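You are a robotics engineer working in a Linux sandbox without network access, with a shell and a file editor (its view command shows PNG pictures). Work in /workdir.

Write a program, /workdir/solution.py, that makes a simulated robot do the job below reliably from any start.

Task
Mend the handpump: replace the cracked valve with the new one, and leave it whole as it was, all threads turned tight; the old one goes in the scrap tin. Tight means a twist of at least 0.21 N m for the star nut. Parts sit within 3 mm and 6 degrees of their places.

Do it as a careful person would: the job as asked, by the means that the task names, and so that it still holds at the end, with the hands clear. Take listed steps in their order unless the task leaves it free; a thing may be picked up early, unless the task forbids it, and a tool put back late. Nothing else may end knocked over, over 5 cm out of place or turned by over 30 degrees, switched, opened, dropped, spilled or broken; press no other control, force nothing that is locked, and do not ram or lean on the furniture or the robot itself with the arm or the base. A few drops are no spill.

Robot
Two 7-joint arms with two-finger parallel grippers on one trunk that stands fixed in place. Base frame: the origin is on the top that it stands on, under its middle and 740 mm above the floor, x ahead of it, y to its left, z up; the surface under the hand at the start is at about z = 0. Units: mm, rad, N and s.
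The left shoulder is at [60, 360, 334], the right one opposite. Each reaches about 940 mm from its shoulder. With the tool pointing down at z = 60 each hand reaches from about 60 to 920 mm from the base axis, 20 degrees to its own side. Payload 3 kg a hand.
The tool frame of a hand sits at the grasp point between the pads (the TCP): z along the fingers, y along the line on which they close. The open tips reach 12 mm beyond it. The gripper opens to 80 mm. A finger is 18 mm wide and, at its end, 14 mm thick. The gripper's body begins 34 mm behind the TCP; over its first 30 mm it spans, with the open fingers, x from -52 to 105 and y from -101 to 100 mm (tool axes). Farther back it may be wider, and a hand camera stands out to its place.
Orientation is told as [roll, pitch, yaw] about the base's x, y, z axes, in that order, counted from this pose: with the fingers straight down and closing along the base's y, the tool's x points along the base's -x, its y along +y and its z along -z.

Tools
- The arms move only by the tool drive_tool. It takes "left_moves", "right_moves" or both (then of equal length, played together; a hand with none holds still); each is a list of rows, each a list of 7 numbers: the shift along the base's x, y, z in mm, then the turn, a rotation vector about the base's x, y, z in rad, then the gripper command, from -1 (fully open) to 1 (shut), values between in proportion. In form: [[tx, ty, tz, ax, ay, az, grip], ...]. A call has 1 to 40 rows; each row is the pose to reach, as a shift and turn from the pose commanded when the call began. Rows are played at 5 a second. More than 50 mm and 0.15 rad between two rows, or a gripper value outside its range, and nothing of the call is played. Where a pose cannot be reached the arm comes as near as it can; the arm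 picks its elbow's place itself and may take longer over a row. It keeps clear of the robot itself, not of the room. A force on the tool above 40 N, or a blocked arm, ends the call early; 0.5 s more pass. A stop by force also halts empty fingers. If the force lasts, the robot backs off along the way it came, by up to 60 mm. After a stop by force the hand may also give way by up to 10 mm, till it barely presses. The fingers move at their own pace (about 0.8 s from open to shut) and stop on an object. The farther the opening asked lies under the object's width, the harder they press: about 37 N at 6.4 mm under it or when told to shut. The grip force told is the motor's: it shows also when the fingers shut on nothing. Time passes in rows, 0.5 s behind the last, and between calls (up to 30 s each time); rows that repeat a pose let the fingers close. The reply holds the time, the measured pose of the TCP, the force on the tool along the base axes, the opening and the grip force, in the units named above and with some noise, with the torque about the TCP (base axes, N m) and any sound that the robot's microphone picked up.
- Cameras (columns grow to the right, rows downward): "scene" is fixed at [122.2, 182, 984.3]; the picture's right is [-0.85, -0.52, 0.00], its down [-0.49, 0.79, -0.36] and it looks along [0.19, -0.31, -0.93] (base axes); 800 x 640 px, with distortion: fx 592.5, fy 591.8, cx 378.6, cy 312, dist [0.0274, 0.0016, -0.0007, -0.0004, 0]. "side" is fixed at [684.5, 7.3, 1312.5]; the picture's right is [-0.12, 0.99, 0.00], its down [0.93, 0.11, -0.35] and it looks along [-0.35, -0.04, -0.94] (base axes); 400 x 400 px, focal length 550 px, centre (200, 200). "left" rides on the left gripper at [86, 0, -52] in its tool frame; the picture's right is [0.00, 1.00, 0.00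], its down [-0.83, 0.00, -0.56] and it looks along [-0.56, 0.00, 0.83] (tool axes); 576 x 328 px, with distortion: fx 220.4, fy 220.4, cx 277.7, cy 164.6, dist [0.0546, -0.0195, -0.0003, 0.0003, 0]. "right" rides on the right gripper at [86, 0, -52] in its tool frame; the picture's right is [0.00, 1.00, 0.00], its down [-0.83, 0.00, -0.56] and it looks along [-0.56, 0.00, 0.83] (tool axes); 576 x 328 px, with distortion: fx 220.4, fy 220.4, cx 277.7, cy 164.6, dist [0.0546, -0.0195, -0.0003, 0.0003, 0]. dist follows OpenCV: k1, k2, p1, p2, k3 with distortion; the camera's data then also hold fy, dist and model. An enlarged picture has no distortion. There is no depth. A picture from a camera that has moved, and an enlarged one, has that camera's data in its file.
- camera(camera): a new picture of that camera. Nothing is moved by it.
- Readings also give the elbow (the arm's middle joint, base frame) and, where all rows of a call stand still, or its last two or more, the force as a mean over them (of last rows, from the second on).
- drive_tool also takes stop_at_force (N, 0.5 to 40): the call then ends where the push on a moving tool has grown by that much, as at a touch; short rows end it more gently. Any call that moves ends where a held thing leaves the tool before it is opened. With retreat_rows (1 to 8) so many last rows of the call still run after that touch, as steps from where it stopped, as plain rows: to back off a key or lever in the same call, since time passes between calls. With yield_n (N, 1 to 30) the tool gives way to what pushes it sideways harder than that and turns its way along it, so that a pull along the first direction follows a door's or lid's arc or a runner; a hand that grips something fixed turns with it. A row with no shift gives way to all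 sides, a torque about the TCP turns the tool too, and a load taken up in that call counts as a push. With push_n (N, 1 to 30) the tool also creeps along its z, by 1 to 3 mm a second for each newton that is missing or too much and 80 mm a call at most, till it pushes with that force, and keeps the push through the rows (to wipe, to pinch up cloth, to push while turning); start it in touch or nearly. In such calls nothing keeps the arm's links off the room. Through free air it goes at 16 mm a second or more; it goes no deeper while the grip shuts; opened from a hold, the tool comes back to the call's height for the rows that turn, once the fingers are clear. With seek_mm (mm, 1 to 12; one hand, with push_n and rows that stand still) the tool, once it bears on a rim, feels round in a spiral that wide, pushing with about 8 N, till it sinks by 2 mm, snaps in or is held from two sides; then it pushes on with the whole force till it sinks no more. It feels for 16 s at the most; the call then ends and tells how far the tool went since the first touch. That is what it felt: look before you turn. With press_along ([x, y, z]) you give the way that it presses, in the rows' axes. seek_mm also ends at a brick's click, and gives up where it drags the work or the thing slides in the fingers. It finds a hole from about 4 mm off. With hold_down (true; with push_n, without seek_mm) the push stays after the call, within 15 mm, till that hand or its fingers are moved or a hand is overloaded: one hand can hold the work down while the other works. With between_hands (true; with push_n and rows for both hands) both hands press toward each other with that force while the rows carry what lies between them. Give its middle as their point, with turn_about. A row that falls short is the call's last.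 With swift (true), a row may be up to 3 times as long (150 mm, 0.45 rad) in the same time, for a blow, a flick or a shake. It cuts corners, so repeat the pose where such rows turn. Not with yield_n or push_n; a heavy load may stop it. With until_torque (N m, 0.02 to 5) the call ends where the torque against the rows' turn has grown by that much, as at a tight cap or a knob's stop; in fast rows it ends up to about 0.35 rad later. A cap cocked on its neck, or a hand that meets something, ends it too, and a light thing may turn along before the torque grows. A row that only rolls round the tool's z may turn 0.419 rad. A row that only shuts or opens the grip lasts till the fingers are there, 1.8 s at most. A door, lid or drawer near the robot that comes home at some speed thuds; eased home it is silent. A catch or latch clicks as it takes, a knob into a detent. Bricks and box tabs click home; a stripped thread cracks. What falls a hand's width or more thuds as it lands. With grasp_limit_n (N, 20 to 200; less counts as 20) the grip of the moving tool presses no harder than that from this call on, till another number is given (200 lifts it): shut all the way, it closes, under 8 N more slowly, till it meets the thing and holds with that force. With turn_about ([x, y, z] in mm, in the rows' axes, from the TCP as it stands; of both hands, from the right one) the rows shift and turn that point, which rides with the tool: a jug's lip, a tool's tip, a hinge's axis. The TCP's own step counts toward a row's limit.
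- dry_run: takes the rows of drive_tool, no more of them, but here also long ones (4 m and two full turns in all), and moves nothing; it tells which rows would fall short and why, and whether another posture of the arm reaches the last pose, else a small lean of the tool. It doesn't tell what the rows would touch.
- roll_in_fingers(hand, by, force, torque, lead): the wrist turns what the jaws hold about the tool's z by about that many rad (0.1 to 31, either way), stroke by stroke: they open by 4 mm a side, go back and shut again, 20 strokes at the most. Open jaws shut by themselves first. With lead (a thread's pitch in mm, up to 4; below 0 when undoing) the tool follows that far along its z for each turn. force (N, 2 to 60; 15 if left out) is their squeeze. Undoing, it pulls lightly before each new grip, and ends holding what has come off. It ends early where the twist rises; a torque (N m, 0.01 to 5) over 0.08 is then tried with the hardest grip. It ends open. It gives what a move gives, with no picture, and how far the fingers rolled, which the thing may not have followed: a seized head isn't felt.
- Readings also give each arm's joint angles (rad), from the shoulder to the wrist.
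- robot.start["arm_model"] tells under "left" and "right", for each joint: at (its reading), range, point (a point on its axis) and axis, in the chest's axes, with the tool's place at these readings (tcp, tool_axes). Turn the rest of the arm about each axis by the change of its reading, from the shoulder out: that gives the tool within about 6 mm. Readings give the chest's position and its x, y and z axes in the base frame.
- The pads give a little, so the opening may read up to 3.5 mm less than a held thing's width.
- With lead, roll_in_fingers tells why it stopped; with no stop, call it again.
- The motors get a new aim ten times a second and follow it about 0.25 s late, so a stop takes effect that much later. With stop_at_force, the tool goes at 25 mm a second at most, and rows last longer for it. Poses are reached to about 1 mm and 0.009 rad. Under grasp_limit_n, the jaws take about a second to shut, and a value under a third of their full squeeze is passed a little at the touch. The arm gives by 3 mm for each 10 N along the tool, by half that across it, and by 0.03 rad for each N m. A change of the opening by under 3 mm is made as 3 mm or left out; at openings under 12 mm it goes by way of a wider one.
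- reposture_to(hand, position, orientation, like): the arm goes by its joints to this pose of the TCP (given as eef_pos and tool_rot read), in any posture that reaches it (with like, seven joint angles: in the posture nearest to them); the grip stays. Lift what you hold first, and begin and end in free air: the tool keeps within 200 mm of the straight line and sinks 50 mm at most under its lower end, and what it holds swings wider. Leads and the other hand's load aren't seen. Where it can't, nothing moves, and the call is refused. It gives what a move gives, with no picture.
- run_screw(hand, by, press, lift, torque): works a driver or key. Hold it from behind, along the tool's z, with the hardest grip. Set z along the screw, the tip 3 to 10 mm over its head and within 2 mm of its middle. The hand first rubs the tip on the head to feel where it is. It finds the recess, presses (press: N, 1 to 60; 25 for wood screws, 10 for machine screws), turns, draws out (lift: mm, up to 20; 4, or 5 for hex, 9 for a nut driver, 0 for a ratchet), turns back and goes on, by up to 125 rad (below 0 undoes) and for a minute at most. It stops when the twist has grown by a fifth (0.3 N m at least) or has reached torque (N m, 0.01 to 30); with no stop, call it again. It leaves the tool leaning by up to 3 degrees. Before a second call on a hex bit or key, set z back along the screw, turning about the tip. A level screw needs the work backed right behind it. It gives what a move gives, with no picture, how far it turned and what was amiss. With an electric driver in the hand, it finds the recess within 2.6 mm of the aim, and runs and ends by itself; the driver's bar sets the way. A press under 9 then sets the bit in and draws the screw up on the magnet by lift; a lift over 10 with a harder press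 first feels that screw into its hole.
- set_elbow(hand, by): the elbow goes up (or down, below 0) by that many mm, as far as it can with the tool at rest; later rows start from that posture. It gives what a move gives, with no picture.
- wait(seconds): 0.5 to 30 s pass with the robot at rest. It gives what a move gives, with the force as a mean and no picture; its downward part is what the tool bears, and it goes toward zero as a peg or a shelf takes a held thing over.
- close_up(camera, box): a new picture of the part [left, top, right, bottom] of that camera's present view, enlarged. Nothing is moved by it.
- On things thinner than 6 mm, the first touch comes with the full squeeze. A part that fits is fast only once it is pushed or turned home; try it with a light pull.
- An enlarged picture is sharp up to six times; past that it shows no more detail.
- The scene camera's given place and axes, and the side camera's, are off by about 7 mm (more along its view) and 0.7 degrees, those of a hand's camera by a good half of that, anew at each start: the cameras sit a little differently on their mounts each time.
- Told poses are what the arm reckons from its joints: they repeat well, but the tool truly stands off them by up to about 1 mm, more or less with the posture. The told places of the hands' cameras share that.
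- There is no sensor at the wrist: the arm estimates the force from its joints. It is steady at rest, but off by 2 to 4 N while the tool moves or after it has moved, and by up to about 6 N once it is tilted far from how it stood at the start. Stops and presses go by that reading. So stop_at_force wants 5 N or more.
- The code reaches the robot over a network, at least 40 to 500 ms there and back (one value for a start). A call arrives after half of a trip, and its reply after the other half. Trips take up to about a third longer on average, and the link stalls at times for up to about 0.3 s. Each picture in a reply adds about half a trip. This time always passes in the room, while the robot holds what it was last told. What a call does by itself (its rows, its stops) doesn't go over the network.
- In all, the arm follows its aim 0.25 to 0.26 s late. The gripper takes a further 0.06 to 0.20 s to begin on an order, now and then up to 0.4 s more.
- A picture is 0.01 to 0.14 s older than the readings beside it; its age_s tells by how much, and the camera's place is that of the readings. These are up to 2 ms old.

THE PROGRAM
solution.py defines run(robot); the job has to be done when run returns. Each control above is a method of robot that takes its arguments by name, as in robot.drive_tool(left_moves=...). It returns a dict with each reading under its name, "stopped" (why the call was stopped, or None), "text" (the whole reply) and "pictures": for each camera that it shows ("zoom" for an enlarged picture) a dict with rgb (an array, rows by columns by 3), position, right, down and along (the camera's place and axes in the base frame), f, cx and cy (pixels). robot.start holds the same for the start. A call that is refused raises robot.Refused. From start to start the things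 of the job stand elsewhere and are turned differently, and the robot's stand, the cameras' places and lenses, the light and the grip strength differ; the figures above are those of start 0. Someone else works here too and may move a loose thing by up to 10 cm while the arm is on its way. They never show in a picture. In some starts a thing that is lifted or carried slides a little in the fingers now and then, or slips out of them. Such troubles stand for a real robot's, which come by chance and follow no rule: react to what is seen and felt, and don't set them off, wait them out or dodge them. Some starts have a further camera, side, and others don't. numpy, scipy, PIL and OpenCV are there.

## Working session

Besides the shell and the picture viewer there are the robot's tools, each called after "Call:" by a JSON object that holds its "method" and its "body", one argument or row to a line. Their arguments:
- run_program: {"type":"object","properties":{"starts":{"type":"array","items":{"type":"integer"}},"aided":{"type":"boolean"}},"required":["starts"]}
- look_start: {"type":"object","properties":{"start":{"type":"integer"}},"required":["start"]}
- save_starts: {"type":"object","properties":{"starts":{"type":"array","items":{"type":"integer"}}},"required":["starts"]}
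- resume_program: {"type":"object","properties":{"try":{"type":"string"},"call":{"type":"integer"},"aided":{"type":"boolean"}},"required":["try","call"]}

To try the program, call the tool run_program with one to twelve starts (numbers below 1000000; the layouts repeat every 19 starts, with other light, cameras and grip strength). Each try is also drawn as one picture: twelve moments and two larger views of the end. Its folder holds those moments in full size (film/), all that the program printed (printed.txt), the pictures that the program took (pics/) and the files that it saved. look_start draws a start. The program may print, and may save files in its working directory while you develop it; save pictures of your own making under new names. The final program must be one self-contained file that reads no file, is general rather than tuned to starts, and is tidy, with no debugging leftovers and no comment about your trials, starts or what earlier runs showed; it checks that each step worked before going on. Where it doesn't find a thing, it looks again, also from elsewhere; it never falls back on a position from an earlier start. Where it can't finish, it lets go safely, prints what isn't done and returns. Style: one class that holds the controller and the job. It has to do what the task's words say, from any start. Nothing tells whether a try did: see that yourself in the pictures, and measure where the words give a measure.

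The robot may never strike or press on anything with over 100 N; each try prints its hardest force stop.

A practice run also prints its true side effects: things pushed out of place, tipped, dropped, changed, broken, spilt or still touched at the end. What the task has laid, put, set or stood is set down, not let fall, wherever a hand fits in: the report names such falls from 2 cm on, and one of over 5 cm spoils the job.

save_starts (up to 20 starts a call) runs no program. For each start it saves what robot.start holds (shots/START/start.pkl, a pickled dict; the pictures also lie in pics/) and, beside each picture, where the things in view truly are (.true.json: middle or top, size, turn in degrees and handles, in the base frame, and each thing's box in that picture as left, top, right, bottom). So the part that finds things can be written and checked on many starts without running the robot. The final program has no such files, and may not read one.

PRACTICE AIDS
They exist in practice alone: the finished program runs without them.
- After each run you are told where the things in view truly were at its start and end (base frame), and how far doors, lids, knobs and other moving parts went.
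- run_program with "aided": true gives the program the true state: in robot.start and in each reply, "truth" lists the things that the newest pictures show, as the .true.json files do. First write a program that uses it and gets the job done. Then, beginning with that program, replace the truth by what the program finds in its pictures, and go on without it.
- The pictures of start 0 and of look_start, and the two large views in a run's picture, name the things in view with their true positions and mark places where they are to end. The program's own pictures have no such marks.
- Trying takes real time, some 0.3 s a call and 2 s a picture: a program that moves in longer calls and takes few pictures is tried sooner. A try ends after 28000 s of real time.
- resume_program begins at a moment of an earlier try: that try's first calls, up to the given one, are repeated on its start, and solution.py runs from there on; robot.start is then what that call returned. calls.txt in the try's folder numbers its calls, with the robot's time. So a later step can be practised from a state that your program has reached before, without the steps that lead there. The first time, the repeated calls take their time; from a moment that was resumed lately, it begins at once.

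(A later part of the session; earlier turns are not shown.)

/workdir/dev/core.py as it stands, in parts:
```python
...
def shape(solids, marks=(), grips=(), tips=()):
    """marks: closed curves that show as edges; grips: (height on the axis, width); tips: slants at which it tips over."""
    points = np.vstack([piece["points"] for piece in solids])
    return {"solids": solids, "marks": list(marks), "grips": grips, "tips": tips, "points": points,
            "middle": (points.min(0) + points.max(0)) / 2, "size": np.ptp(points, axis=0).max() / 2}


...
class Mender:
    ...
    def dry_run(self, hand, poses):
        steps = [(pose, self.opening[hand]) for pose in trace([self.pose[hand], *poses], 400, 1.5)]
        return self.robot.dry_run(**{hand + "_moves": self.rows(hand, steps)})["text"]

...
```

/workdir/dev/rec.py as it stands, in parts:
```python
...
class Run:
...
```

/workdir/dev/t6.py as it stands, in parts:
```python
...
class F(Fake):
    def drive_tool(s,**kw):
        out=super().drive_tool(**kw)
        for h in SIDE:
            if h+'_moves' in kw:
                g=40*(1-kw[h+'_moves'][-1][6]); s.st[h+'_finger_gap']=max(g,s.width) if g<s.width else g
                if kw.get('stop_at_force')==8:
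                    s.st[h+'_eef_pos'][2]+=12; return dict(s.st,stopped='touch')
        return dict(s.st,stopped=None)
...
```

```bash
cd /workdir/dev && cat tail.py; cat s_small.py; cat mk.sh; cat ds.py; cat rec.py
```

```text
# ================================================================ practice only
import pickle, time, traceback, copy
TRUE = {"barrel": "pump barrel", "old valve": "cracked valve", "new valve": "new valve", "left nut": "star nut",
        "right nut": "star nut", "tin": "scrap tin", "pump": "pump barrel", "base": "pump barrel", "leaflet": "leaflet"}


def brief(at):
    return "%s h%.1f s%.1f" % (at[:3, 3].round(1).tolist(), np.degrees(heading(at)), np.degrees(slant(at)))


class Spy:
    def __init__(self, robot):
        self.r, self.start, self.Refused, self.t, self.cpu = robot, robot.start, robot.Refused, 0, time.process_time()
        self.n = 0

    def __getattr__(self, name):
        def call(**kw):
            cpu = time.process_time() - self.cpu
            if cpu > 2.5:
                print("   cpu %.1f" % cpu)
            out = getattr(self.r, name)(**kw)
            self.n += 1
            self.last = out
            self.t, self.cpu = out.get("time", self.t), time.process_time()
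            if name == "dry_run" and "every row is in reach" not in out["text"]:
                print("   dry:", out["text"][:60], "...", out["text"][-90:].replace("\n", " "))
            if name != "dry_run" and (out.get("stopped") or "sound" in out.get("text", "").lower() or "seek_mm" in kw):
                hand = "left" if "left_moves" in kw else "right"
                print("   #%d t%.0f %s stop: %s | F %s | %s" % (self.n, self.t, hand, (out.get("stopped") or "")[:90].replace("the force on the tool changed by as much as was asked", "touch")[:75], out.get(hand + "_wrist_force"),
                      [l for l in out["text"].split("\n") if "sound" in l.lower() or "seek" in l.lower() or "felt" in l.lower()]))
            return out
        return call


class Dev(Mender):
    def __init__(self, robot):
        self.pics, self.cases, self.shares = [], [], []
        super().__init__(Spy(robot))

    def say(self, *text):
        print("#%d t%.0f" % (self.robot.n, self.robot.t), *text)

    def view(self, hand, point=None, radius=0.0):
        view = super().view(hand, point, radius)
        if view:
            view["id"] = len(self.pics)
            self.pics.append(dict(hand=hand, pic=self.robot.last["pictures"][hand if point is None else "zoom"], tool=view["tool"],
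                                  gap=self.gap(hand), load=view["load"], truth=self.robot.last.get("truth", []), call=self.robot.n))
        return view

    def case(self, kind, views, **more):
        self.cases.append(copy.deepcopy(dict(kind=kind, views=[v["id"] for v in views], where=self.where, load=self.load,
                                             mount=self.mount, shift=self.shift, threaded=self.threaded, pose=self.pose, call=self.robot.n, **more)))
        return self.cases[-1]

    def error(self, name, at):
        seen = [t for p in self.pics[-3:] for t in p["truth"] if t["name"] == TRUE[name]]
        if not seen or name == "leaflet":
            return ""
        model = SHAPES["barrel" if name in ("pump", "base") else name]
        centre = put(at, model["middle"] * [0, 0, 1] + ([-20.5, 0, 0] if model is BARREL else 0) + np.array([0, 0, 54 * (name in ("pump", "base"))]))
        seen = [t for t in self.pics[-1]["truth"] if t["name"] == TRUE[name]] or seen
        t = min(seen, key=lambda t: np.linalg.norm(centre - t["centre"]))
        return "err %s true yaw %s tilt %s" % ((centre - t["centre"]).round(1).tolist(), t.get("yaw"), t.get("tilt"))

    def calibrate(self, hand, views, pump=None):
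        case = self.case("calibrate", views, hand=hand, pump=pump)
        at = case["out"] = super().calibrate(hand, views, pump)
        self.say("calibrate", hand, (np.linalg.inv(CAMERA) @ self.mount[hand])[:3, 3].round(1), np.degrees(cv2.Rodrigues((np.linalg.inv(CAMERA) @ self.mount[hand])[:3, :3])[0].ravel()).round(2), "shift", self.shift[hand].round(1),
                 *([brief(at), self.error("pump", at)] if pump is not None else []))
        return at

    def rough_places(self, name, views):
        case = self.case("rough", views, name=name)
        found = case["out"] = super().rough_places(name, views)
        self.say("rough", name, [brief(at) for at in found[:2]])
        return found

    def exact_place(self, name, views, rough):
        case = self.case("exact", views, name=name, rough=rough)
        at, share = case["out"] = super().exact_place(name, views, rough)
        self.say("exact", name, len(views), brief(at), "share %.2f" % share, self.error(name, at))
        return at, share

    def refine(self, *args, **kw):
        at, share = super().refine(*args, **kw)
        self.shares.append(round(float(share), 2))
        return at, share

    def confirm(self, name, views):
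        case = self.case("confirm", views, name=name)
        self.shares = []
        ok = super().confirm(name, views)
        case["out"] = ok, self.where[name]
        self.say("confirm", name, ok, brief(self.where[name]), self.shares, self.error(name, self.where[name]))
        return ok

    def check_load(self, hand, *args, **kw):
        case, n, before = self.case("load", [], hand=hand, args=args), len(self.pics), self.load[hand][1]
        self.shares = []
        out = super().check_load(hand, *args, **kw)
        case["views"], case["out"] = list(range(n, len(self.pics))), self.load[hand][1]
        name, held, _ = self.load[hand]
        tool = tool_frame(self.pose[hand])
        self.say("load", name, brief(tool @ held), "moved", ((tool @ held)[:3, 3] - (tool @ before)[:3, 3]).round(1), self.shares, self.error(name, tool @ held))
        return out

    def travel(self, hand, goal, way=None):
        self.say("travel", hand, goal[:3].round(), np.degrees(goal[3:]).round(), "via", [p[:3].round().tolist() for p in (way or [])[:-1]])
        return super().travel(hand, goal, way)

    def touch_down(self, hand, pose):
        high = super().touch_down(hand, pose)
        self.say("touch_down high %.1f" % high, self.now[hand + "_wrist_force"])
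        return high

    def feel_in(self, hand, pose):
        high = super().feel_in(hand, pose)
        self.say("feel_in high %.1f" % high, (self.pose[hand] - pose)[:2].round(1), self.now["text"][:300])
        return high

    def is_fast(self, hand):
        fast = super().is_fast(hand)
        print("fast" if fast else "FREE", end=" ")
        return fast

    def twist(self, hand):
        value = super().twist(hand)
        print("%.2f" % value, end=" " if self.gap(hand) < 35 else " | ")
        return value

    def dump(self):
        pickle.dump(dict(pics=self.pics, cases=self.cases, table=self.table_tone, mount=self.mount), open("rec.pkl", "wb"))


def script(job):
    job.mend()

#SCRIPT

def run(robot):
    job = Dev(robot)
    try:
        script(job)
    except Exception:
        print("FAILED", traceback.format_exc())
    finally:
        job.say("end")
        job.dump()
        print("\n" * 3000)
class Dev(Dev):
    drops = {}

    def travel(self, hand, goal, way=None):
        name = self.load[hand][0] if hand in self.load else None
        if not self.drops.get(name):
            return super().travel(hand, goal, way)
        share, way = self.drops[name].pop(), way or self.route(hand, goal)
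        if share < 0:
            for x, y, yaw, tilt in itertools.product((350, 300, 400), (330, 280, 400), (60, 90, 120, 30), (-80, 80)):
                pose = np.array([x, y * SIDE[hand], 80 if tilt < 0 else 115, -SIDE[hand] * rad(yaw), rad(tilt), 0])
                if self.room([pose * (1 - UP) + 20 * UP], ring(70, 0), self.things()) < -50 or distance(ring(60, 10, *pose[:2]), self.things()) < 15 or self.room([pose], PALM) < 5:
                    continue
                far = self.route(hand, pose)
                if far:
                    super().travel(hand, pose, far)
                    self.say("DROP flip", name, hand, pose[:3].round())
                    self.grip(hand, self.load.pop(hand)[2] + 14)
                    self.robot.wait(seconds=2.5)
                    raise RuntimeError("dropped")
            share = 0.5
        path = trace([self.pose[hand], *way], 25, 0.135)
        k = max(0, min(int(share * len(path)), len(path) - 3))
        width = self.load.pop(hand)[2]
        self.say("DROP", name, hand, path[k][:3].round(), "to", goal[:3].round())
        self.play(hand, [(p, 0) for p in path[:k]] + [(p, width + 8) for p in path[k:k + 4]])
        self.robot.wait(seconds=1.5)
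        raise RuntimeError("dropped")

    def push_out(self, name, at):
        self.say("PUSH", name, brief(at))
        return super().push_out(name, at)

    def loosen(self, hand):
        cw, acw = self.swing(hand)
        self.make_way_for(hand)
        self.travel(hand, self.nut_pose(hand, 40, cw))
        self.move(hand, self.nut_pose(hand, 0, cw), gap=46, step=5, rest=2)
        print("LOOSEN", hand)
        self.twist(hand)
        self.grip(hand, 0)
        self.twist(hand)
        for a in np.cumsum([4] * 12):
            self.move(hand, self.nut_pose(hand, 0, cw + rad(a)), rest=2)
            self.twist(hand)
        self.grip(hand, 46)
        self.twist(hand)
        self.move(hand, self.nut_pose(hand, 40, cw), step=10)



def script(job):
    rng = np.random.default_rng(int(abs(job.now["left_eef_pos"][0] * 10)))
    u = rng.uniform
    drops = {"laying the right": ("right nut", [u(0, 0.7)]), "laying the left": ("left nut", [-1]), "putting the cracked": ("old valve", [u(0.1, 0.9)]),
             "seating": ("new valve", [u(0.5, 1), -1]), "starting the right": ("right nut", [u(0.2, 1)]), "starting the left": ("left nut", [u(0.7, 1)])}
    for text, act in job.steps():
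        n = job.robot.n
        for key, (name, shares) in drops.items():
            if text.startswith(key):
                job.drops[name] = shares
        try:
            act()
            print("Done: %s. (%d calls)" % (text, job.robot.n - n))
        except RuntimeError as trouble:
            print("Stopped: %s: %s" % (text, trouble))
            break
    for hand in SIDE:
        if hand + " nut" in job.threaded and not job.load:
            job.loosen(hand)
            print()
    job.clear_away()
#!/bin/bash
# mk.sh [script.py]: practice build
cd /workdir/dev && python - "$1" <<'P'
import sys
t=open('tail.py').read()
if sys.argv[1]: t=t.replace('#SCRIPT',open(sys.argv[1]).read())
open('/workdir/solution.py','w').write(open('core.py').read()+t)
P
python -m py_compile /workdir/solution.py && echo built
# ds.py RUNPREFIX: story of each drop test
import sys,glob,re,os
for d in sorted(sum((glob.glob(f'/workdir/runs/{p}*') for p in sys.argv[1:]),[]),key=lambda s:int(s.split('start')[-1])):
    out=[];seen=False
    for l in open(d+'/printed.txt'):
        l=re.sub(r' +',' ',l.strip().replace('np.float64','')); n=re.search(r'#(\d+)',l); n='#'+n.group(1) if n else ''; k=None
        if 'DROP' in l: k='\n  %s DROP %s:'%(n,l.split('DROP ')[1].split(' [')[0])
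        elif 'PUSH' in l: k='PUSH'
        elif ' exact ' in l and seen:
            sh=float(re.search(r'share ([\d.]+)',l).group(1)); e=re.search(r'err \[([^\]]*)\]',l); e=max(abs(float(x)) for x in e.group(1).split(',')) if e else -1
            if sh>0.45 or 0<=e<15: k='(s%d/%s %.2f e%d)'%(float(re.search(r' s([\d.]+)',l).group(1)),l.split('tilt ')[-1][:3].strip() if 'tilt' in l else '?',sh,e)
        elif re.search('Trouble|Stopped|Error|While clearing',l) and 'dropped' not in l: k=n+l[l.find('Trouble')+9 if 'Trouble' in l else 0:].replace('the ','')[:32]+';'
        elif 'confirm' in l and 'False' in l: k=n+' unconf;'
        elif 'Done:' in l and seen and 'undoing' not in l: k='OK'+l[l.rfind('('):].replace(' calls','')
        elif ' load ' in l and not re.search(r' s[0-4]\.\d ',l): k='L%d'%float(re.search(r' s([\d.]+)',l).group(1))
        elif ' stop: ' in l and 'touch' not in l and 'it sank' not in l: k=n+' '+l.split('): ')[-1][:50].replace('the force on the tool passed its ','').split('|')[0]
        if 'Done: finding' in l: seen=True
        if k and (not out or out[-1]!=k): out.append(k)
    W=int(os.environ.get('W',300)); print('==',d.split('/')[-1],'\n'.join(p if len(p)<W else p[:W-60]+' … '+p[-55:] for p in ' '.join(out).split('\n')))
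import pickle,numpy as np,copy,importlib
import core
from core import *
from show import *
np.set_printoptions(suppress=True,linewidth=170)
class Run:
    def __init__(s,name):
        s.d=pickle.load(open(f'/workdir/runs/{name}/rec.pkl','rb')); s.cases=s.d['cases']; s.pics=s.d['pics']; s.name=name
    def view(s,i,mount=None):
        p=s.pics[i]; v=read_picture(p['pic']); h=p['hand']
        return dict(v,hand=h,tool=p['tool'],eye=p['tool']@(mount or s.d['mount'])[h],tone=v['tone']-s.d['table'][h],fingers=fingers(p['gap']),truth=p['truth'],gap=p['gap'],id=i,load=p.get('load'))
    def job(s,c,final=False):
        m=Mender.__new__(Mender); m.rng=np.random.default_rng(0); c=copy.deepcopy(c)
        for k in('where','load','mount','shift','pose','threaded'): setattr(m,k,c[k])
        if final: m.mount=s.d['mount']
        m.overview=[s.view(i,m.mount) for i in (0,1)]
        return m,[s.view(i,m.mount) for i in c['views']]
    def of(s,kind,name=None): return [c for c in s.cases if c['kind']==kind and (name is None or c.get('name')==name)]
def brief(at): return "%s h%.1f s%.1f" % (at[:3, 3].round(1).tolist(), np.degrees(heading(at)), np.degrees(slant(at)))
```

```bash
cd /workdir/dev && sed -n 1127,1166p core.py; ls ../runs | tail -14; for r in $(ls -d ../runs/025*2017 ../runs/025*2019 ../runs/025*2007); do grep -A1 LOOSEN $r/printed.txt | cut -c1-200; done
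```

```text
    def pushes(self, name, at):
        """Ways to push a part toward the open with the shut fingertips, best first: (cost, hand, first pose, last pose)."""
        model, points, things, options = SHAPES[name], put(at, SKINS[name]), self.things(), []
        centre = middle(model, at) * [1, 1, 0] + [0, 0, lowest(model, at) + 14]
        for way in ring(1, 0, n=16):
            rooms = [distance(points + length * way, things) for length in (0, 8, 20, 50)]
            if min(rooms) < min(rooms[0], 0) - 1.5:
                continue
            after = frame(50 * way) @ at
            cost = max(0, 20 - self.elbow_room(name, after)) / 6 + max(0, 300 - after[0, 3]) / 60
            rear, across = centre + (((points - centre) @ way).min() - 22) * way, np.cross(UP[:3], way)
            half = np.ptp(points @ across) / 2
            for side, yaw, tilt in itertools.product((-0.8, 0, 0.8), range(-255, 256, 15), (0, 20, 33, -30, -45)):
                pose = pad_pose(rear + side * half * across, rad(yaw), rad(tilt))
                options += [(cost + 3 * abs(side) + self.strain(hand, pose), hand, pose, pose + [*70 * way, 0, 0, 0]) for hand in SIDE]

        def tightness(hand, first, last):
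            cost = self.crowding(first, 4, things + [(model, at)], 0)
            return cost if cost == np.inf else cost + sum(self.crowding(pose, 4, things, 0) for pose in np.linspace(first, last, 4)[1:])
        return cheapest(options, tightness)

    def push_out(self, name, at):
        """Pushes a part that lies on the table away from what hems it in."""
        for _, hand, first, last in itertools.islice(self.pushes(name, at), 100 * (lowest(SHAPES[name], at) < 12)):
            self.where[name] = at
            self.make_way_for(hand)
            way = self.route(hand, backed(first, 70), [first, last])
            if way:
                self.travel(hand, backed(first, 70), way)
            del self.where[name]
            if way:
                self.grip(hand, 4)
                self.move(hand, first, last, step=5, stop_at_force=15)
                self.move(hand, backed(self.pose[hand], 70), step=10)
                return

    def place(self, hand, goal):
        """Carries the held part to the goal, or aside if it cannot go there as it is held, and sets it down."""
        name, held, width = self.load[hand]
        model, way = SHAPES[name], None
024_start2012
024_start2013
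025_start2002
025_start2003
025_start2004
025_start2006
025_start2007
025_start2008
025_start2009
025_start2014
025_start2015
025_start2017
025_start2019
025_start2020
LOOSEN right
0.11 | 0.03 0.09 0.01 0.00 0.16 -0.11 -0.12 0.07 0.16 0.06 -0.01 0.09 0.07 0.07 | 
LOOSEN right
0.02 | 0.06 -0.16 -0.53 -0.33 -0.39 -0.22 -0.25 -0.51 -0.23 -0.24 -0.38 -0.73 -0.64 -0.23 | 
--
LOOSEN left
-0.04 | 0.12 -0.40 -0.00 0.01 -0.28 -0.39 -0.32 -0.40 -0.10 -0.00 0.05 0.17 -0.07 -0.02 | 
LOOSEN right
0.30 | 0.36 0.16 -0.18 -0.05 -0.16 -0.06 0.19 0.27 0.19 0.19 0.22 0.24 0.23 0.16 | 
--
LOOSEN left
-0.21 | -0.24 -0.53 -0.49 -0.52 -0.13 -0.46 -0.14 -0.38 -0.31 -0.31 -0.18 -0.14 -0.30 -0.31 | 
```

```bash
cd /workdir/dev && cat dl.py show.py t22.py t21.py | head -120; r=$(ls -d ../runs/025*2014); ls $r; grep -n "did not shut" -B8 $r/printed.txt | head -30 | cut -c1-220
```

```text
# dl.py RUN [from-pattern] [width] [max]: compact log from a pattern on
import sys,re
L=[re.sub(r' +',' ',l.replace('np.float64','').replace('.0,',',').replace('.0]',']').replace('. ',' ').replace('.]',']')).strip() for l in open(f'/workdir/runs/{sys.argv[1]}/printed.txt') if l.strip()]
pat=sys.argv[2] if len(sys.argv)>2 else 'DROP'; w=int(sys.argv[3]) if len(sys.argv)>3 else 150; mx=int(sys.argv[4]) if len(sys.argv)>4 else 40
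k=next((i for i,l in enumerate(L) if re.search(pat,l)),0); out=[];dry=0
for l in L[k:]:
    if l.startswith('dry:'): dry+=1; continue
    if l.startswith('cpu') and float(l.split()[1])<15: continue
    if re.search(r'travel \w+ \[ ?4\d\d -?\d00 345\]',l) or ('stop:' in l and 'touch' in l): continue
    l=l.replace('true yaw','y').replace("'",'')
    if 'rough' in l: l=l[:l.find(',',l.find(' s'))] if l.count(' s')>1 else l
    if dry: l='(dry %d) '%dry+l; dry=0
    if not out or out[-1]!=l[:w]: out.append(l[:w])
print('=====',sys.argv[1]); print('\n'.join(out[:mx]))
import cv2,numpy as np,core
from core import *
def rgb_of(view): return np.ascontiguousarray((cv2.cvtColor(view['lab'],cv2.COLOR_Lab2BGR).clip(0,1)*255).astype(np.uint8))
def draw(view,things,k=1,im=None,col=(0,255,255)):
    if im is None: im=cv2.resize(rgb_of(view),None,fx=k,fy=k,interpolation=cv2.INTER_CUBIC)
    for model,at in things:
        try: p,_=edge_points(model,at,view,[t for t in things if t[1] is not at]+[(view['fingers'],view['tool'])])
        except Exception: continue
        for q in project(view,put(at,p)): cv2.circle(im,tuple(int(x) for x in ((q+0.5)*k-0.5)*8),8,col,-1,shift=3)
    return im
def evid(view,ev=None):
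    ev=colour_evidence(view['tone']) if ev is None else ev; pal=np.array([[0,0,0],[0,200,0],[0,0,255],[0,160,255],[40,60,120],[255,200,200],[0,0,0]])
    return (np.einsum('chw,cd->hwd',ev.clip(0),pal)).clip(0,255).astype(np.uint8)
def mont(ims,cols,out,w=None):
    w=w or ims[0].shape[1]; ims=[cv2.resize(i,(w,w*328//576),interpolation=cv2.INTER_AREA) for i in ims]
    while len(ims)%cols: ims.append(np.zeros_like(ims[0]))
    cv2.imwrite(out,np.vstack([np.hstack(ims[i:i+cols]) for i in range(0,len(ims),cols)]))
# synthetic fallen small parts, planning only
from t6 import *
import core,builtins
class Q(P):
    def grasps(s,name,goal): return Mender.grasps(s,name,goal)
    def route(s,hand,goal,then=()): return Mender.route(s,hand,goal,then)
    def dry_run(s,hand,poses):
        bad=any(s.strain(hand,p)-2*abs(p[4])-3*abs(p[5])>6 for p in poses[-2:]); return 'no clear posture' if bad else IN_REACH
    def let_go(s,hand):
        name=s.load[hand][0]; p=s.pose[hand]; super().let_go(hand); at=s.where[name]
        s.log.append('put %d %d t%d s%d'%(*p[:2],np.degrees(p[4]),np.degrees(slant(at))))
        t=np.degrees(slant(at)); rests=(0,90,180) if 'nut' in name else (0,141); lim=(57,125) if 'nut' in name else (80,)
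        to=rests[int(np.searchsorted(lim,t))]
        if at[2,3]<40 and t>0.5:
            ax=np.cross([0,0,1],at[:3,2]); ax/=np.linalg.norm(ax); at=nudge(at,np.array([0,0,0,*ax*rad(to-t)]),at[:3,3]); at[2,3]-=lowest(SHAPES[name],at); s.where[name]=s.levelled(name,at)
    def touch_down(s,hand,pose): s.move(hand,pose); return 0
    def grip(s,hand,gap):
        if gap==0 and s.w: s.robot.width=s.w-1
        return super().grip(hand,gap)
    def can_go_on(s,*a): return True
    def grasps(s,name,goal):
        for o in Mender.grasps(s,name,goal): s.w=o[4]; yield o
    def check_load(s,hand,*a):
        if a: p=s.pose[hand]; s.log.append('%s h%d y%d t%d r%d'%(hand[0],put(np.linalg.inv(s.load[hand][1]),PAD)[2].round(),*np.degrees(p[3:])))
    def push_out(s,name,at):
        s.pushed=None; t=time.time(); super().push_out(name,at); s.log.append('push %.0fs'%(time.time()-t))
    def pushes(s,name,at):
        for o in super().pushes(name,at):
            yield o
            s.pushed=None
    def move(s,hand,*poses,**kw):
        if len(poses)==2 and s.opening[hand]==4:
            d=(poses[1]-poses[0])[:3]*50/70; s.pushed=frame(d)@s.last; s.log.append('%s y%d t%d by %d %d'%(hand[0],*np.degrees(poses[0][3:5]),*d[:2]))
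        return super().move(hand,*poses,**kw)
    def pick(s,name,goal): s.last=s.where[name]; return super().pick(name,goal)
    def find(s,*names):
        if getattr(s,'pushed',None) is None: raise KeyError('stuck')
        s.where[names[0]],s.pushed=s.pushed,None
rng=np.random.default_rng(int(sys.argv[1]))
for k in range(int(sys.argv[2])):
    n=rng.integers(19); r=F(int(n)); r.k=n; r.width=0; q=Q(r); q.log=[]; q.w=0; q.survey()
    core.print=lambda *a:q.log.append(a[0][9:16])
    name=('right nut','new valve','old valve')[k%3]; M=SHAPES[name]
    for h in SIDE:
        nm=h+' nut'; q.threaded.remove(nm); st=q.where.pop(nm)[:3,3]; q.where[nm]=q.spots(nm,st)[0][1]
    if 'valve' in name: q.where['barrel']=q.spots('barrel',q.where['base'][:3,3])[0][1]
    q.where.pop(name,0)
    while True:
        t=rng.choice([0,90,180] if 'nut' in name else [0,141,180]); rot=turn(rng.uniform(0,6.3),rad(t))
        b=q.where['base'][:3,3]; d=rng.uniform(0,6.3); at=frame(b+rng.uniform(60,float(sys.argv[3]))*np.array([np.cos(d),np.sin(d),0]),rot); at[2,3]-=lowest(M,at)
        if 0.5<distance(put(at,SKINS[name]),q.things()) and abs(np.cos(d))<0.75: break
    q.where[name]=at; t0=time.time()
    try: q.bring(name,'tin' if name=='old valve' else 'pump'); res='OK'
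    except (KeyError,RuntimeError) as e: res='FAIL'
    print(res,'L%d'%n,name,'s%d'%t,(at[:2,3]-b[:2]).round(),'%.0fs'%(time.time()-t0),'; '.join(q.log[:11]),flush=True)
from rec import *
import time
ims=[]
for run,name in (('023_start10','right nut'),('023_start17','left nut')):
    r=Run(run); c=[c for c in r.of('exact',name) if c['out'][1]>0.8 and len(c['views'])>1][-1]; m,views=r.job(c); at=m.where[name]=c['out'][0]
    print(run,brief(at),{k:brief(v) for k,v in m.where.items() if k in('base','tin')})
    for goal in('pump','aside'):
        t=time.time(); o=list(itertools.islice(m.grasps(name,goal),3)); print(goal,[(round(x[0],1),x[1],np.degrees(x[2][3:]).round()) for x in o],time.time()-t)
    ims+=[draw(v,[(NUT,at)]) for v in views[:2]]
mont(ims,2,'/tmp/m.png',450)
calls.txt
film
film.png
pics
printed.txt
rec.pkl
solution.py
196-#455 t998 rough new valve ['[332.1, -433.4, 7.0] h28.1 s12.4', '[121.4, -575.2, 77.4] h57.2 s106.5']
197-   cpu 3.1
198-#456 t998 exact new valve 3 [328.3, -439.2, 0.0] h44.7 s0.0 share 0.73 err [0.3, -0.2, -0.5] true yaw -98.0 tilt 0
199-   cpu 3.4
200-#457 t998 travel left [440. 500. 345.] [-60.   0.   0.] via [[381.0, 300.0, 344.0]]
201-#459 t1008 travel right [ 328. -439.  130.] [30.  0.  0.] via [[381.0, -300.0, 345.0]]
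202-#462 t1012 confirm new valve True [327.7, -439.7, 0.0] h44.7 s0.0 [0.94, 0.94] err [-0.3, -0.7, -0.5] true yaw -98.0 tilt 0
203-#464 t1013 confirm new valve True [327.8, -439.7, 0.0] h44.7 s0.0 [0.95, 0.95] err [-0.2, -0.7, -0.5] true yaw -98.0 tilt 0
204:Trouble: the jaws did not shut on the new valve.
205-#472 t1023 rough new valve ['[326.6, -439.9, 3.7] h7.6 s6.6', '[328.7, -278.4, 61.7] h-138.7 s78.7']
206-#474 t1023 exact new valve 2 [327.9, -440.1, 0.0] h-101.5 s0.0 share 0.91 err [-0.1, -1.1, -0.5] true yaw -98.0 tilt 0
207-   cpu 2.9
208-#475 t1023 travel right [ 328. -440.  130.] [34.  0.  0.] via [[328.0, -439.0, 249.0]]
209-#478 t1032 confirm new valve True [327.6, -439.9, 0.0] h-101.5 s0.0 [0.94, 0.94] err [-0.4, -0.9, -0.5] true yaw -98.0 tilt 0
210-#480 t1033 confirm new valve True [327.7, -439.9, 0.0] h-101.5 s0.0 [0.93, 0.93] err [-0.3, -0.9, -0.5] true yaw -98.0 tilt 0
211:Trouble: the jaws did not shut on the new valve.
212-#488 t1043 rough new valve ['[327.1, -438.8, 2.8] h13.2 s5.0', '[329.5, -275.8, 62.4] h-137.9 s78.1']
213-#490 t1043 exact new valve 2 [327.7, -439.9, 0.0] h150.8 s0.0 share 0.91 err [-0.3, -0.9, -0.5] true yaw -98.0 tilt 0
214-   cpu 3.1
215-#491 t1043 travel right [ 328. -440.  130.] [31.  0.  0.] via [[327.0, -440.0, 233.0]]
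216-#494 t1052 confirm new valve True [327.6, -439.9, 0.0] h150.8 s0.0 [0.95, 0.94] err [-0.4, -0.9, -0.5] true yaw -98.0 tilt 0
217-#496 t1054 confirm new valve True [327.7, -439.7, 0.0] h150.8 s0.0 [0.94, 0.94] err [-0.3, -0.7, -0.5] true yaw -98.0 tilt 0
218:Trouble: the jaws did not shut on the new valve.
219-#504 t1064 rough new valve ['[326.5, -438.7, 2.7] h14.6 s4.7', '[325.3, -290.6, 56.2] h-148.3 s79.1']
220-#506 t1064 exact new valve 2 [327.7, -439.8, 0.0] h14.1 s0.0 share 0.91 err [-0.3, -0.8, -0.5] true yaw -98.0 tilt 0
221-   cpu 3.0
222-#507 t1064 travel right [ 328. -440.  130.] [29.  0.  0.] via [[328.0, -440.0, 224.0]]
223-#510 t1073 confirm new valve True [327.7, -439.7, 0.0] h14.1 s0.0 [0.94, 0.95] err [-0.3, -0.7, -0.5] true yaw -98.0 tilt 0
224-#512 t1074 confirm new valve True [327.7, -439.7, 0.0] h14.1 s0.0 [0.95, 0.95] err [-0.3, -0.7, -0.5] true yaw -98.0 tilt 0
225:Trouble: the jaws did not shut on the new valve.
```

```bash
cd /workdir/runs; sed -n '462,470p' 025_start2014/calls.txt | cut -c1-260; cd ../dev; python3 - <<'P'
from rec import *
r=Run('025_start2014')
for p in r.pics:
    if 460<=p['call']<=474: print(p['call'],p['hand'],p['gap'],p['tool'][:3,3].round(1),[ (t['name'],t['centre'],t.get('tilt'),t.get('size')) for t in p['truth'] if 'new' in t['name']])
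P
head -30 ../runs/025_start2014/calls.txt | cut -c1-200 | tail -5
```

```text
462 1011.9 s close_up
463 1013.1 s drive_tool
464 1013.4 s close_up
465 1014.5 s drive_tool
466 1016.0 s drive_tool
467 1017.8 s drive_tool
468 1019.5 s drive_tool
469 1021.2 s drive_tool
470 1023.0 s drive_tool
462 right 43.9 [ 327.6 -438.9  130.4] [('new valve', [328.0, -439.0, 11.0], 0, [64.0, 64.0, 21.0])]
464 right 43.9 [ 327.7 -439.   128.7] [('new valve', [328.0, -439.0, 11.0], 0, [64.0, 64.0, 21.0])]
471 right 44.9 [ 327.4 -438.9  248.3] [('new valve', [328.0, -439.0, 11.0], 0, [64.0, 64.0, 21.0])]
472 left 34.0 [439.9 500.2 345.6] [('new valve', [328.0, -439.0, 11.0], 0, [64.0, 64.0, 21.0])]
473 right 44.9 [ 327.6 -439.   249.4] [('new valve', [328.0, -439.0, 11.0], 0, [64.0, 64.0, 21.0])]
474 left 34.0 [439.9 500.2 345.6] [('new valve', [328.0, -439.0, 11.0], 0, [64.0, 64.0, 21.0])]
26 35.9 s close_up
27 36.4 s dry_run
28 39.3 s drive_tool
29 40.2 s drive_tool
30 40.4 s camera
```

```bash
cd /workdir && cat > solution.py <<'P'
def run(robot):
    s=robot.start
    print(s.get("right_eef_pos"), s.get("right_joint angles"), [k for k in s])
    print(robot.dry_run(right_moves=[[0,0,-110,0,0,0,0]])["text"])
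    print(robot.dry_run(right_moves=[[0,0,-17.5*k,0,0,0,0] for k in range(1,7)])["text"])
    o=robot.drive_tool(right_moves=[[0,0,-17.5*k,0,0,0,0] for k in range(1,5)])
    print(o["stopped"]); print(o["text"])
    print(robot.start.get("arm_model"))
P
grep -n "blocked" -B6 runs/025_start2006/printed.txt | head -12 | cut -c1-230;  grep -n "blocked" -B3 runs/025_start2008/printed.txt runs/025_start2009/printed.txt runs/025_start2017/printed.txt | grep -E "blocked|travel" | head -20 | cut -c1-250
```

```text
31-#97 t215 exact right nut 1 [382.5, -73.9, -0.0] h3.0 s0.0 share 0.78 err [-1.5, 0.1, 0.0] true yaw -105.0 tilt 0
32-   cpu 5.0
33-#98 t215 travel right [ 440. -500.  345.] [60.  0.  0.] via [[407.0, -198.0, 184.0]]
34-#100 t226 travel left [382. -74. 128.] [-42.   0.   0.] via [[440.0, 500.0, 345.0], [440.0, 500.0, 345.0], [382.0, -74.0, 345.0]]
35-#103 t232 confirm right nut True [384.2, -71.7, 0.0] h3.0 s0.0 [0.92, 0.92] err [0.2, 2.3, 0.0] true yaw -105.0 tilt 0
36-#105 t234 confirm right nut True [384.2, -71.9, 0.0] h3.0 s0.0 [0.87, 0.87] err [0.2, 2.1, 0.0] true yaw -105.0 tilt 0
37:   #106 t237 left stop: stopped in row 10 (left hand): the arm was blocked (hand on something outsi | F [1.5, -2.4, 1.3] | []
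--
39-#112 t243 rough right nut ['[382.2, -70.8, 18.2] h-170.3 s170.3', '[377.7, -56.9, 55.0] h96.7 s90.9']
40-#114 t243 exact right nut 2 [384.6, -72.0, -0.0] h-118.3 s0.0 share 0.82 err [0.6, 2.0, 0.0] true yaw -105.0 tilt 0
41-   cpu 6.6
42-#115 t243 travel left [385. -72. 128.] [-43.   0.   0.] via [[385.0, -73.0, 147.0]]
runs/025_start2008/printed.txt-42-#127 t323 travel left [ 374. -154.   48.] [-120.   32.    0.] via [[392.0, -90.0, 59.0], [381.0, -128.0, 90.0]]
runs/025_start2008/printed.txt:43:   #128 t329 left stop: stopped in row 13 (left hand): the arm was blocked (hand on something outsi | F [-2.2, -0.7, -1.1] | []
runs/025_start2009/printed.txt-84-#228 t525 travel right [366. 194. 124.] [32. 15. -1.] via [[440.0, -500.0, 345.0], [440.0, -500.0, 345.0], [366.0, 194.0, 345.0]]
runs/025_start2009/printed.txt:87:   #234 t538 right stop: stopped in row 4 (right hand): the arm was blocked (forearm on something ou | F [0.3, 1.3, -0.3] | []
runs/025_start2009/printed.txt-111-#283 t687 travel right [315. 215. 120.] [139.  22.  -0.] via [[264.0, 222.0, 127.0], [264.0, 222.0, 180.0], [315.0, 215.0, 180.0]]
runs/025_start2009/printed.txt:114:   #289 t727 right stop: stopped in row 4 (right hand): the arm was blocked (hand on something outsi | F [1.5, -0.3, -0.4] | []
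runs/025_start2009/printed.txt-119-#299 t734 travel right [316. 215. 119.] [139.  22.  -1.] via [[330.0, 204.0, 167.0]]
runs/025_start2009/printed.txt:121:   #303 t772 right stop: stopped in row 5 (right hand): the arm was blocked; the commanded pose is n | F [0.2, -0.8, -0.2] | []
runs/025_start2009/printed.txt:123:   #305 t774 right stop: stopped in row 4 (right hand): the arm was blocked (hand on something outsi | F [1.3, -1.1, 0.2] | []
runs/025_start2009/printed.txt-128-#315 t781 travel right [316. 215. 119.] [139.  22.  -0.] via [[331.0, 205.0, 167.0]]
runs/025_start2009/printed.txt:130:   #319 t820 right stop: stopped in row 5 (right hand): the arm was blocked (hand on something outsi | F [1.0, -1.0, 0.3] | []
runs/025_start2009/printed.txt:132:   #321 t821 right stop: stopped in row 4 (right hand): the arm was blocked (hand on something outsi | F [1.4, 0.1, 0.0] | []
runs/025_start2009/printed.txt-137-#331 t828 travel right [317. 216. 119.] [141.  22.  -0.] via [[329.0, 207.0, 167.0]]
runs/025_start2009/printed.txt:139:   #335 t866 right stop: stopped in row 5 (right hand): the arm was blocked; the commanded pose is n | F [1.2, -0.5, 0.4] | []
runs/025_start2009/printed.txt:141:   #337 t868 right stop: stopped in row 4 (right hand): the arm was blocked; the commanded pose is n | F [0.9, -0.5, 0.1] | []
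runs/025_start2009/printed.txt-146-#347 t875 travel right [322. 201. 112.] [133.  30.  -1.] via [[329.0, 208.0, 166.0]]
runs/025_start2009/printed.txt:148:   #351 t913 right stop: stopped in row 4 (right hand): the arm was blocked (hand on something outsi | F [1.6, -1.0, -0.6] | []
runs/025_start2009/printed.txt:150:   #353 t915 right stop: stopped in row 3 (right hand): the arm was blocked (hand on something outsi | F [0.5, -0.5, 0.4] | []
runs/025_start2009/printed.txt-155-#363 t921 travel right [314. 213. 119.] [136.  22.  -0.] via [[347.0, 176.0, 179.0], [340.0, 184.0, 179.0]]
runs/025_start2009/printed.txt:157:   #367 t961 right stop: stopped in row 5 (right hand): the arm was blocked; the commanded pose is n | F [2.0, 0.4, 0.3] | []
```

Call:
{"method": "resume_program", "body": {
  "try": "025_start2014",
  "call": 462
}}

```text
start 2014: the program ran to its end; ended at 1014 s after 3 calls; force stops 0; side effects: none; picture: runs/026_start2014/film.png
truly, at the start (base frame, mm): new valve middle [228.0, 130.0, 11.0], turned -91.0 degrees; pump barrel middle [358.0, -50.0, 122.0], turned -90.0 degrees; star nut middle [378.0, 22.0, 72.0], turned -90.0 degrees; star nut middle [378.0, -122.0, 72.0], turned -90.0 degrees; pump scrap top [314.0, -205.0, 4.0], turned 117.0 degrees; leaflet middle [615.0, -1.0, 133.0], turned -90.0 degrees; clay pot middle [678.0, -610.0, 43.0], turned -90.0 degrees; scrap tin middle [314.0, -205.0, 15.0], turned 117.0 degrees
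truly, at the end (base frame, mm): new valve middle [328.0, -439.0, 11.0], turned -98.0 degrees; pump barrel middle [391.0, 181.0, 68.0], turned -90.0 degrees; star nut middle [327.0, 375.0, 8.0], turned -29.0 degrees; star nut middle [506.0, -428.0, 8.0], turned -131.0 degrees; cracked valve middle [316.0, -206.0, 15.0], turned -108.0 degrees; pump scrap top [314.0, -205.0, 4.0], turned 117.0 degrees; scrap tin middle [314.0, -205.0, 15.0], turned 117.0 degrees; clay pot middle [678.0, -610.0, 43.0], turned -90.0 degrees; twine spool middle [698.0, 490.0, 36.0], turned -90.0 degrees
sture of the arm reaches the last pose)
None
time: 1014.0
left_eef_pos: [440.1, 500.5, 345.2]
left_tool_rot: [0.002, 0.002, -1.047]
left_wrist_force: [1.7, 0.0, 0.5]
left_wrist_torque: [0.04, 0.27, 0.26]
left_finger_gap: 34.0
left_finger_force: 0.1
left_joint angles: [0.028, -0.476, -0.349, 2.489, -0.178, 1.108, -1.251]
left_elbow: [-15.0, 390.0, 650.1]
right_eef_pos: [328.0, -438.2, 128.9]
right_tool_rot: [0.0, 0.0, 0.515]
right_wrist_force: [1.6, 1.6, -1.0]
right_wrist_torque: [-0.05, 0.28, 0.42]
right_finger_gap: 39.8
right_finger_force: 0.1
right_joint angles: [0.522, -0.576, -1.121, 3.03, -0.977, 0.632, -0.164]
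right_elbow: [-25.9, -495.0, 618.9]
right hand out of reach, approached as far as the arm can: row 1 (row 1: the arm would meet the robot's body; short by 16.0 mm and 0.0 rad)
right joints allow a turn about the tool's z of: [2.269, 0.0]
chest position: [-0.1, 0.1, 333.9]
chest axes: [[1.0, 0.0, 0.0], [0.0, 1.0, 0.0], [0.0, 0.0, 1.0]]
{'left': {'at': [0.35308, -0.04171, 0.13317, 2.04797, 0.00541, 1.13481, 0.48346], 'range': [[-2.86234, 2.86234], [-1.72788, 1.72788], [-2.86234, 2.86234], [0.10472, 3.03687], [-2.86234, 2.86234], [-0.57596, 3.12414], [-3.64774, 2.07694]], 'point': [[60.0, 360.0, 0.0], [60.0, 360.0, 0.0], [47.6, 364.6, 315.8], [120.5, 326.0, 319.2], [459.3, 147.5, 231.9], [459.3, 147.5, 231.9], [537.2, 106.6, 124.9]], 'axis': [[0.0, 0.0, -1.0], [0.3458, 0.9383, 0.0], [0.0391, -0.0144, -0.9991], [0.4673, 0.8841, 0.0055], [-0.8026, 0.4215, 0.4221], [0.4652, 0.8852, 0.0006], [-0.0005, -0.0004, 1.0]], 'slides': [False, False, False, False, False, False, False], 'tcp': [537.3, 106.6, 24.9], 'tool_axes': [[-1.0, 0.0005, -0.0005], [0.0005, 1.0, 0.0004], [0.0005, 0.0004, -1.0]]}, 'right': {'at': [0.01641, -0.20525, -0.00471, 2.241, -0.00157, 1.10549, 0.01309], 'range': [[-2.86234, 2.86234], [-1.72788, 1.72788], [-2.86234, 2.86234], [0.10472, 3.03687], [-2.86234, 2.86234], [-0.57596, 3.12414], [-3.64774, 2.07694]], 'point': [[60.0, -360.0, 0.0], [60.0, -360.0, 0.0], [-4.4, -361.1, 309.4], [76.4, -360.1, 326.2], [456.6, -355.5, 227.7], [456.6, -355.5, 227.7], [544.6, -354.5, 120.7]], 'axis': [[0.0, 0.0, 1.0], [-0.0164, 0.9999, 0.0], [-0.2037, -0.0033, 0.979], [-0.0118, 0.9999, 0.001], [0.8937, 0.011, -0.4485], [-0.0125, 0.9999, -0.0004], [0.0002, -0.0004, -1.0]], 'slides': [False, False, False, False, False, False, False], 'tcp': [544.6, -354.5, 20.7], 'tool_axes': [[-1.0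, 0.0005, -0.0002], [0.0005, 1.0, -0.0004], [0.0002, -0.0004, -1.0]]}}
```

```bash
cd /workdir && python3 - <<'P'
import cv2,glob,numpy as np
fs=sorted(glob.glob('runs/025_start2006/film/*'))
print([f.split('/')[-1] for f in fs])
a=cv2.imread('start0/pics/000_scene.png'); b=cv2.imread(fs[-1]); print(a.shape,b.shape)
b=cv2.resize(b,None,fx=400/b.shape[0],fy=400/b.shape[0],interpolation=cv2.INTER_AREA); a=cv2.resize(a,None,fx=400/a.shape[0],fy=400/a.shape[0],interpolation=cv2.INTER_AREA)
cv2.imwrite('/tmp/m.png',np.hstack([a,b]))
P
```

```text
['00_0s.png', '01_19s.png', '02_43s.png', '03_64s.png', '04_114s.png', '05_152s.png', '06_202s.png', '07_238s.png', '08_298s.png', '09_360s.png', '10_452s.png', '11_511s.png']
(640, 800, 3) (400, 640, 3)
```

View /tmp/m.png

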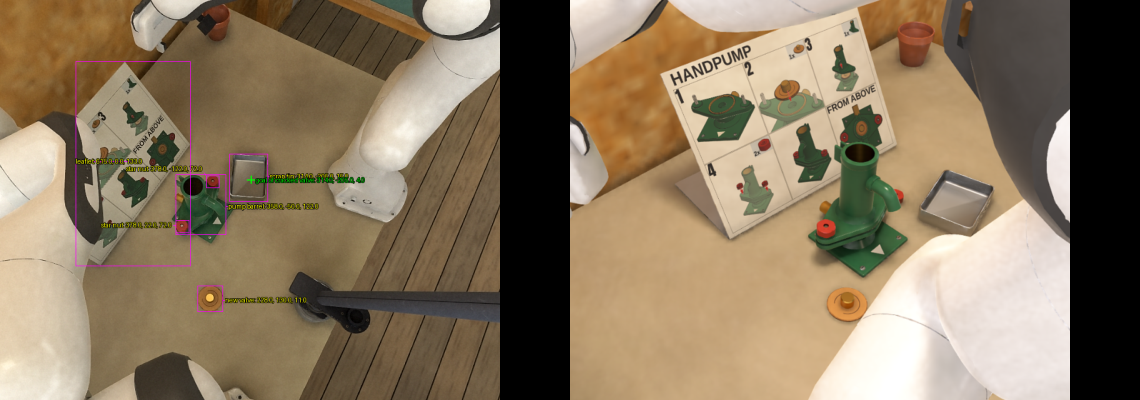

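```bash
cd /workdir/dev && for s in 2020 2008; do python3 dl.py 025_start$s "DROP flip left" 125 400 | grep -E "travel|load|exact|Trouble|touch_down|False" | grep -v "345\]" | sed 's/ via.*//; s/err \[[^]]*\]//; s/moved \[[^]]*\]//' | head -24; echo; done
```

```text
Trouble: dropped.
#196 t462 exact left nut 1 [395.4, 252, 16] h-168.9 s179.9 share 0.97  y 76.0 tilt 180
#198 t462 exact left nut 1 [368, -341.3, 3.8] h97.2 s0.0 share 0.95  y -71.0 tilt 0
#200 t462 exact left nut 2 [436, -351.9, 56.2] h-65.8 s56.3 share 0.28  y -71.0 tilt 0
#208 t481 exact left nut 3 [395.7, 250.7, 15.5] h168.3 s178.6 share 0.96  y 76.0 tilt 180
#221 t531 load left nut [395.7, 250.5, 59.6] h169.2 s177.9  [0.88, 0.9, 0.88, 0.88]  y
#222 t531 travel left [430 373 48] [-90 -39 0]
#224 t536 load left nut [430.5, 373, 44.2] h-168.0 s116.7  [0.91, 0.89, 0.91, 0.85]  
#227 t541 touch_down high 1.2 [-0.4, -1, -0.2]
#232 t546 confirm left nut False [429.7, 373.1, 21.5] h-168.1 s116.8 [0.25, 0.39]  y 131.0 tilt 118
#236 t546 exact left nut 1 [425, 394.5, 13.3] h174.2 s173.3 share 0.82
#237 t546 exact left nut 1 [368.1, -342.2, 4.9] h-2.5 s0.0 share 0.94
#239 t546 exact left nut 1 [425, 394.3, 13.6] h178.0 s173.2 share 0.85
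#247 t561 exact left nut 2 [425, 394.1, 15.5] h-175.5 s179.2 share 0.94
#260 t611 load left nut [425.5, 393.6, 58.6] h-167.3 s179.4  [0.86, 0.86, 0.87, 0.88] err [-0.5, 0.5, -
#261 t611 travel left [426 407 47] [-60 32 0]
#263 t615 load left nut [427.5, 406.7, 45] h-163.2 s116.6  [0.85, 0.85, 0.86, 0.81]  y 176.0
#266 t620 touch_down high 0.5 [-1.3, -0.9, 0.5]
#273 t625 travel left [444 376 124] [-64 -7 0]
#280 t636 travel left [440 377 124] [-79 -7 -0]
#289 t651 load left nut [438.2, 394.3, 56.6] h-171.3 s132.2  [0.43, 0.44, 0.43, 0.47, 0.44, 0.53] err [-0.
#290 t651 travel left [430 328 43] [-90 35 0]
#292 t655 load left nut [430.4, 328, 39.7] h-179.6 s89.0  [0.44, 0.34, 0.45, 0.33, 0.47, 0.52] err [0.5, 1, 
#295 t660 touch_down high -0.1 [-2.5, 0.2, 1.1]

#12 t10 exact pump 2 [376.8, 46.7, 0] h-0.3 s0.0 share 0.60  y -90.0 tilt 0
#16 t10 exact tin 2 [200.3, -224.8, 0] h52.4 s0.0 share 0.62  y -128.0 tilt 0
#18 t10 exact new valve 1 [355.8, 211.5, -0] h-33.8 s0.0 share 0.93  y 57.0 tilt 0
#27 t39 travel right [377 -27 241] [142 0 0]
#32 t44 travel right [377 -27 126] [113 25 0]
#36 t49 travel right [378 -23 121] [113 25 0]
Trouble: dropped.
#103 t253 exact right nut 1 [388.9, -85.9, 16.2] h166.5 s179.0 share 0.91
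#105 t253 exact right nut 1 [391.8, -93.7, 17] h54.7 s140.7 share 0.65
#113 t268 exact right nut 2 [388.7, -85.2, 15.2] h-179.0 s179.1 share 0.90
#126 t323 load right nut [390.4, -87.6, 57.6] h-179.7 s179.3  [0.81, 0.8, 0.81, 0.8] 
#127 t323 travel left [ 374 -154 48] [-120 32 0]
Trouble: the left hand was stopped on its way.
#129 t329 load right nut [377.6, -142.5, 64.4] h144.4 s127.9  [0.82, 0.76, 0.84, 0.82] 
#130 t329 travel left [ 386 -234 48] [-60 32 0]
#132 t335 load right nut [386.5, -233.4, 43.8] h-160.9 s116.8  [0.84, 0.83, 0.85, 0.84] 
#135 t341 touch_down high 0.5 [-1.1, -0.6, 3.2]
#140 t347 confirm right nut False [385.2, -233.5, 20.8] h-160.7 s117.3 [0.32, 0.39]  y -31.0 tilt 180
#144 t347 exact right nut 2 [397.6, -250.8, 16.6] h-178.0 s177.3 share 0.93  y -31.0 tilt 180
#157 t403 load right nut [395.8, -250.1, 58.9] h-177.5 s178.2  [0.84, 0.84, 0.85, 0.84] err [-0.2, 0.7,
#158 t403 travel right [ 426 -447 47] [60 34 0]
#160 t409 load right nut [427, -445.9, 43.5] h144.6 s109.9  [0.81, 0.81, 0.85, 0.84] 
#163 t415 touch_down high 0.0 [1, -0.5, 2.4]
#170 t420 travel right [ 465 -380 105] [ 59 -38 0]
```

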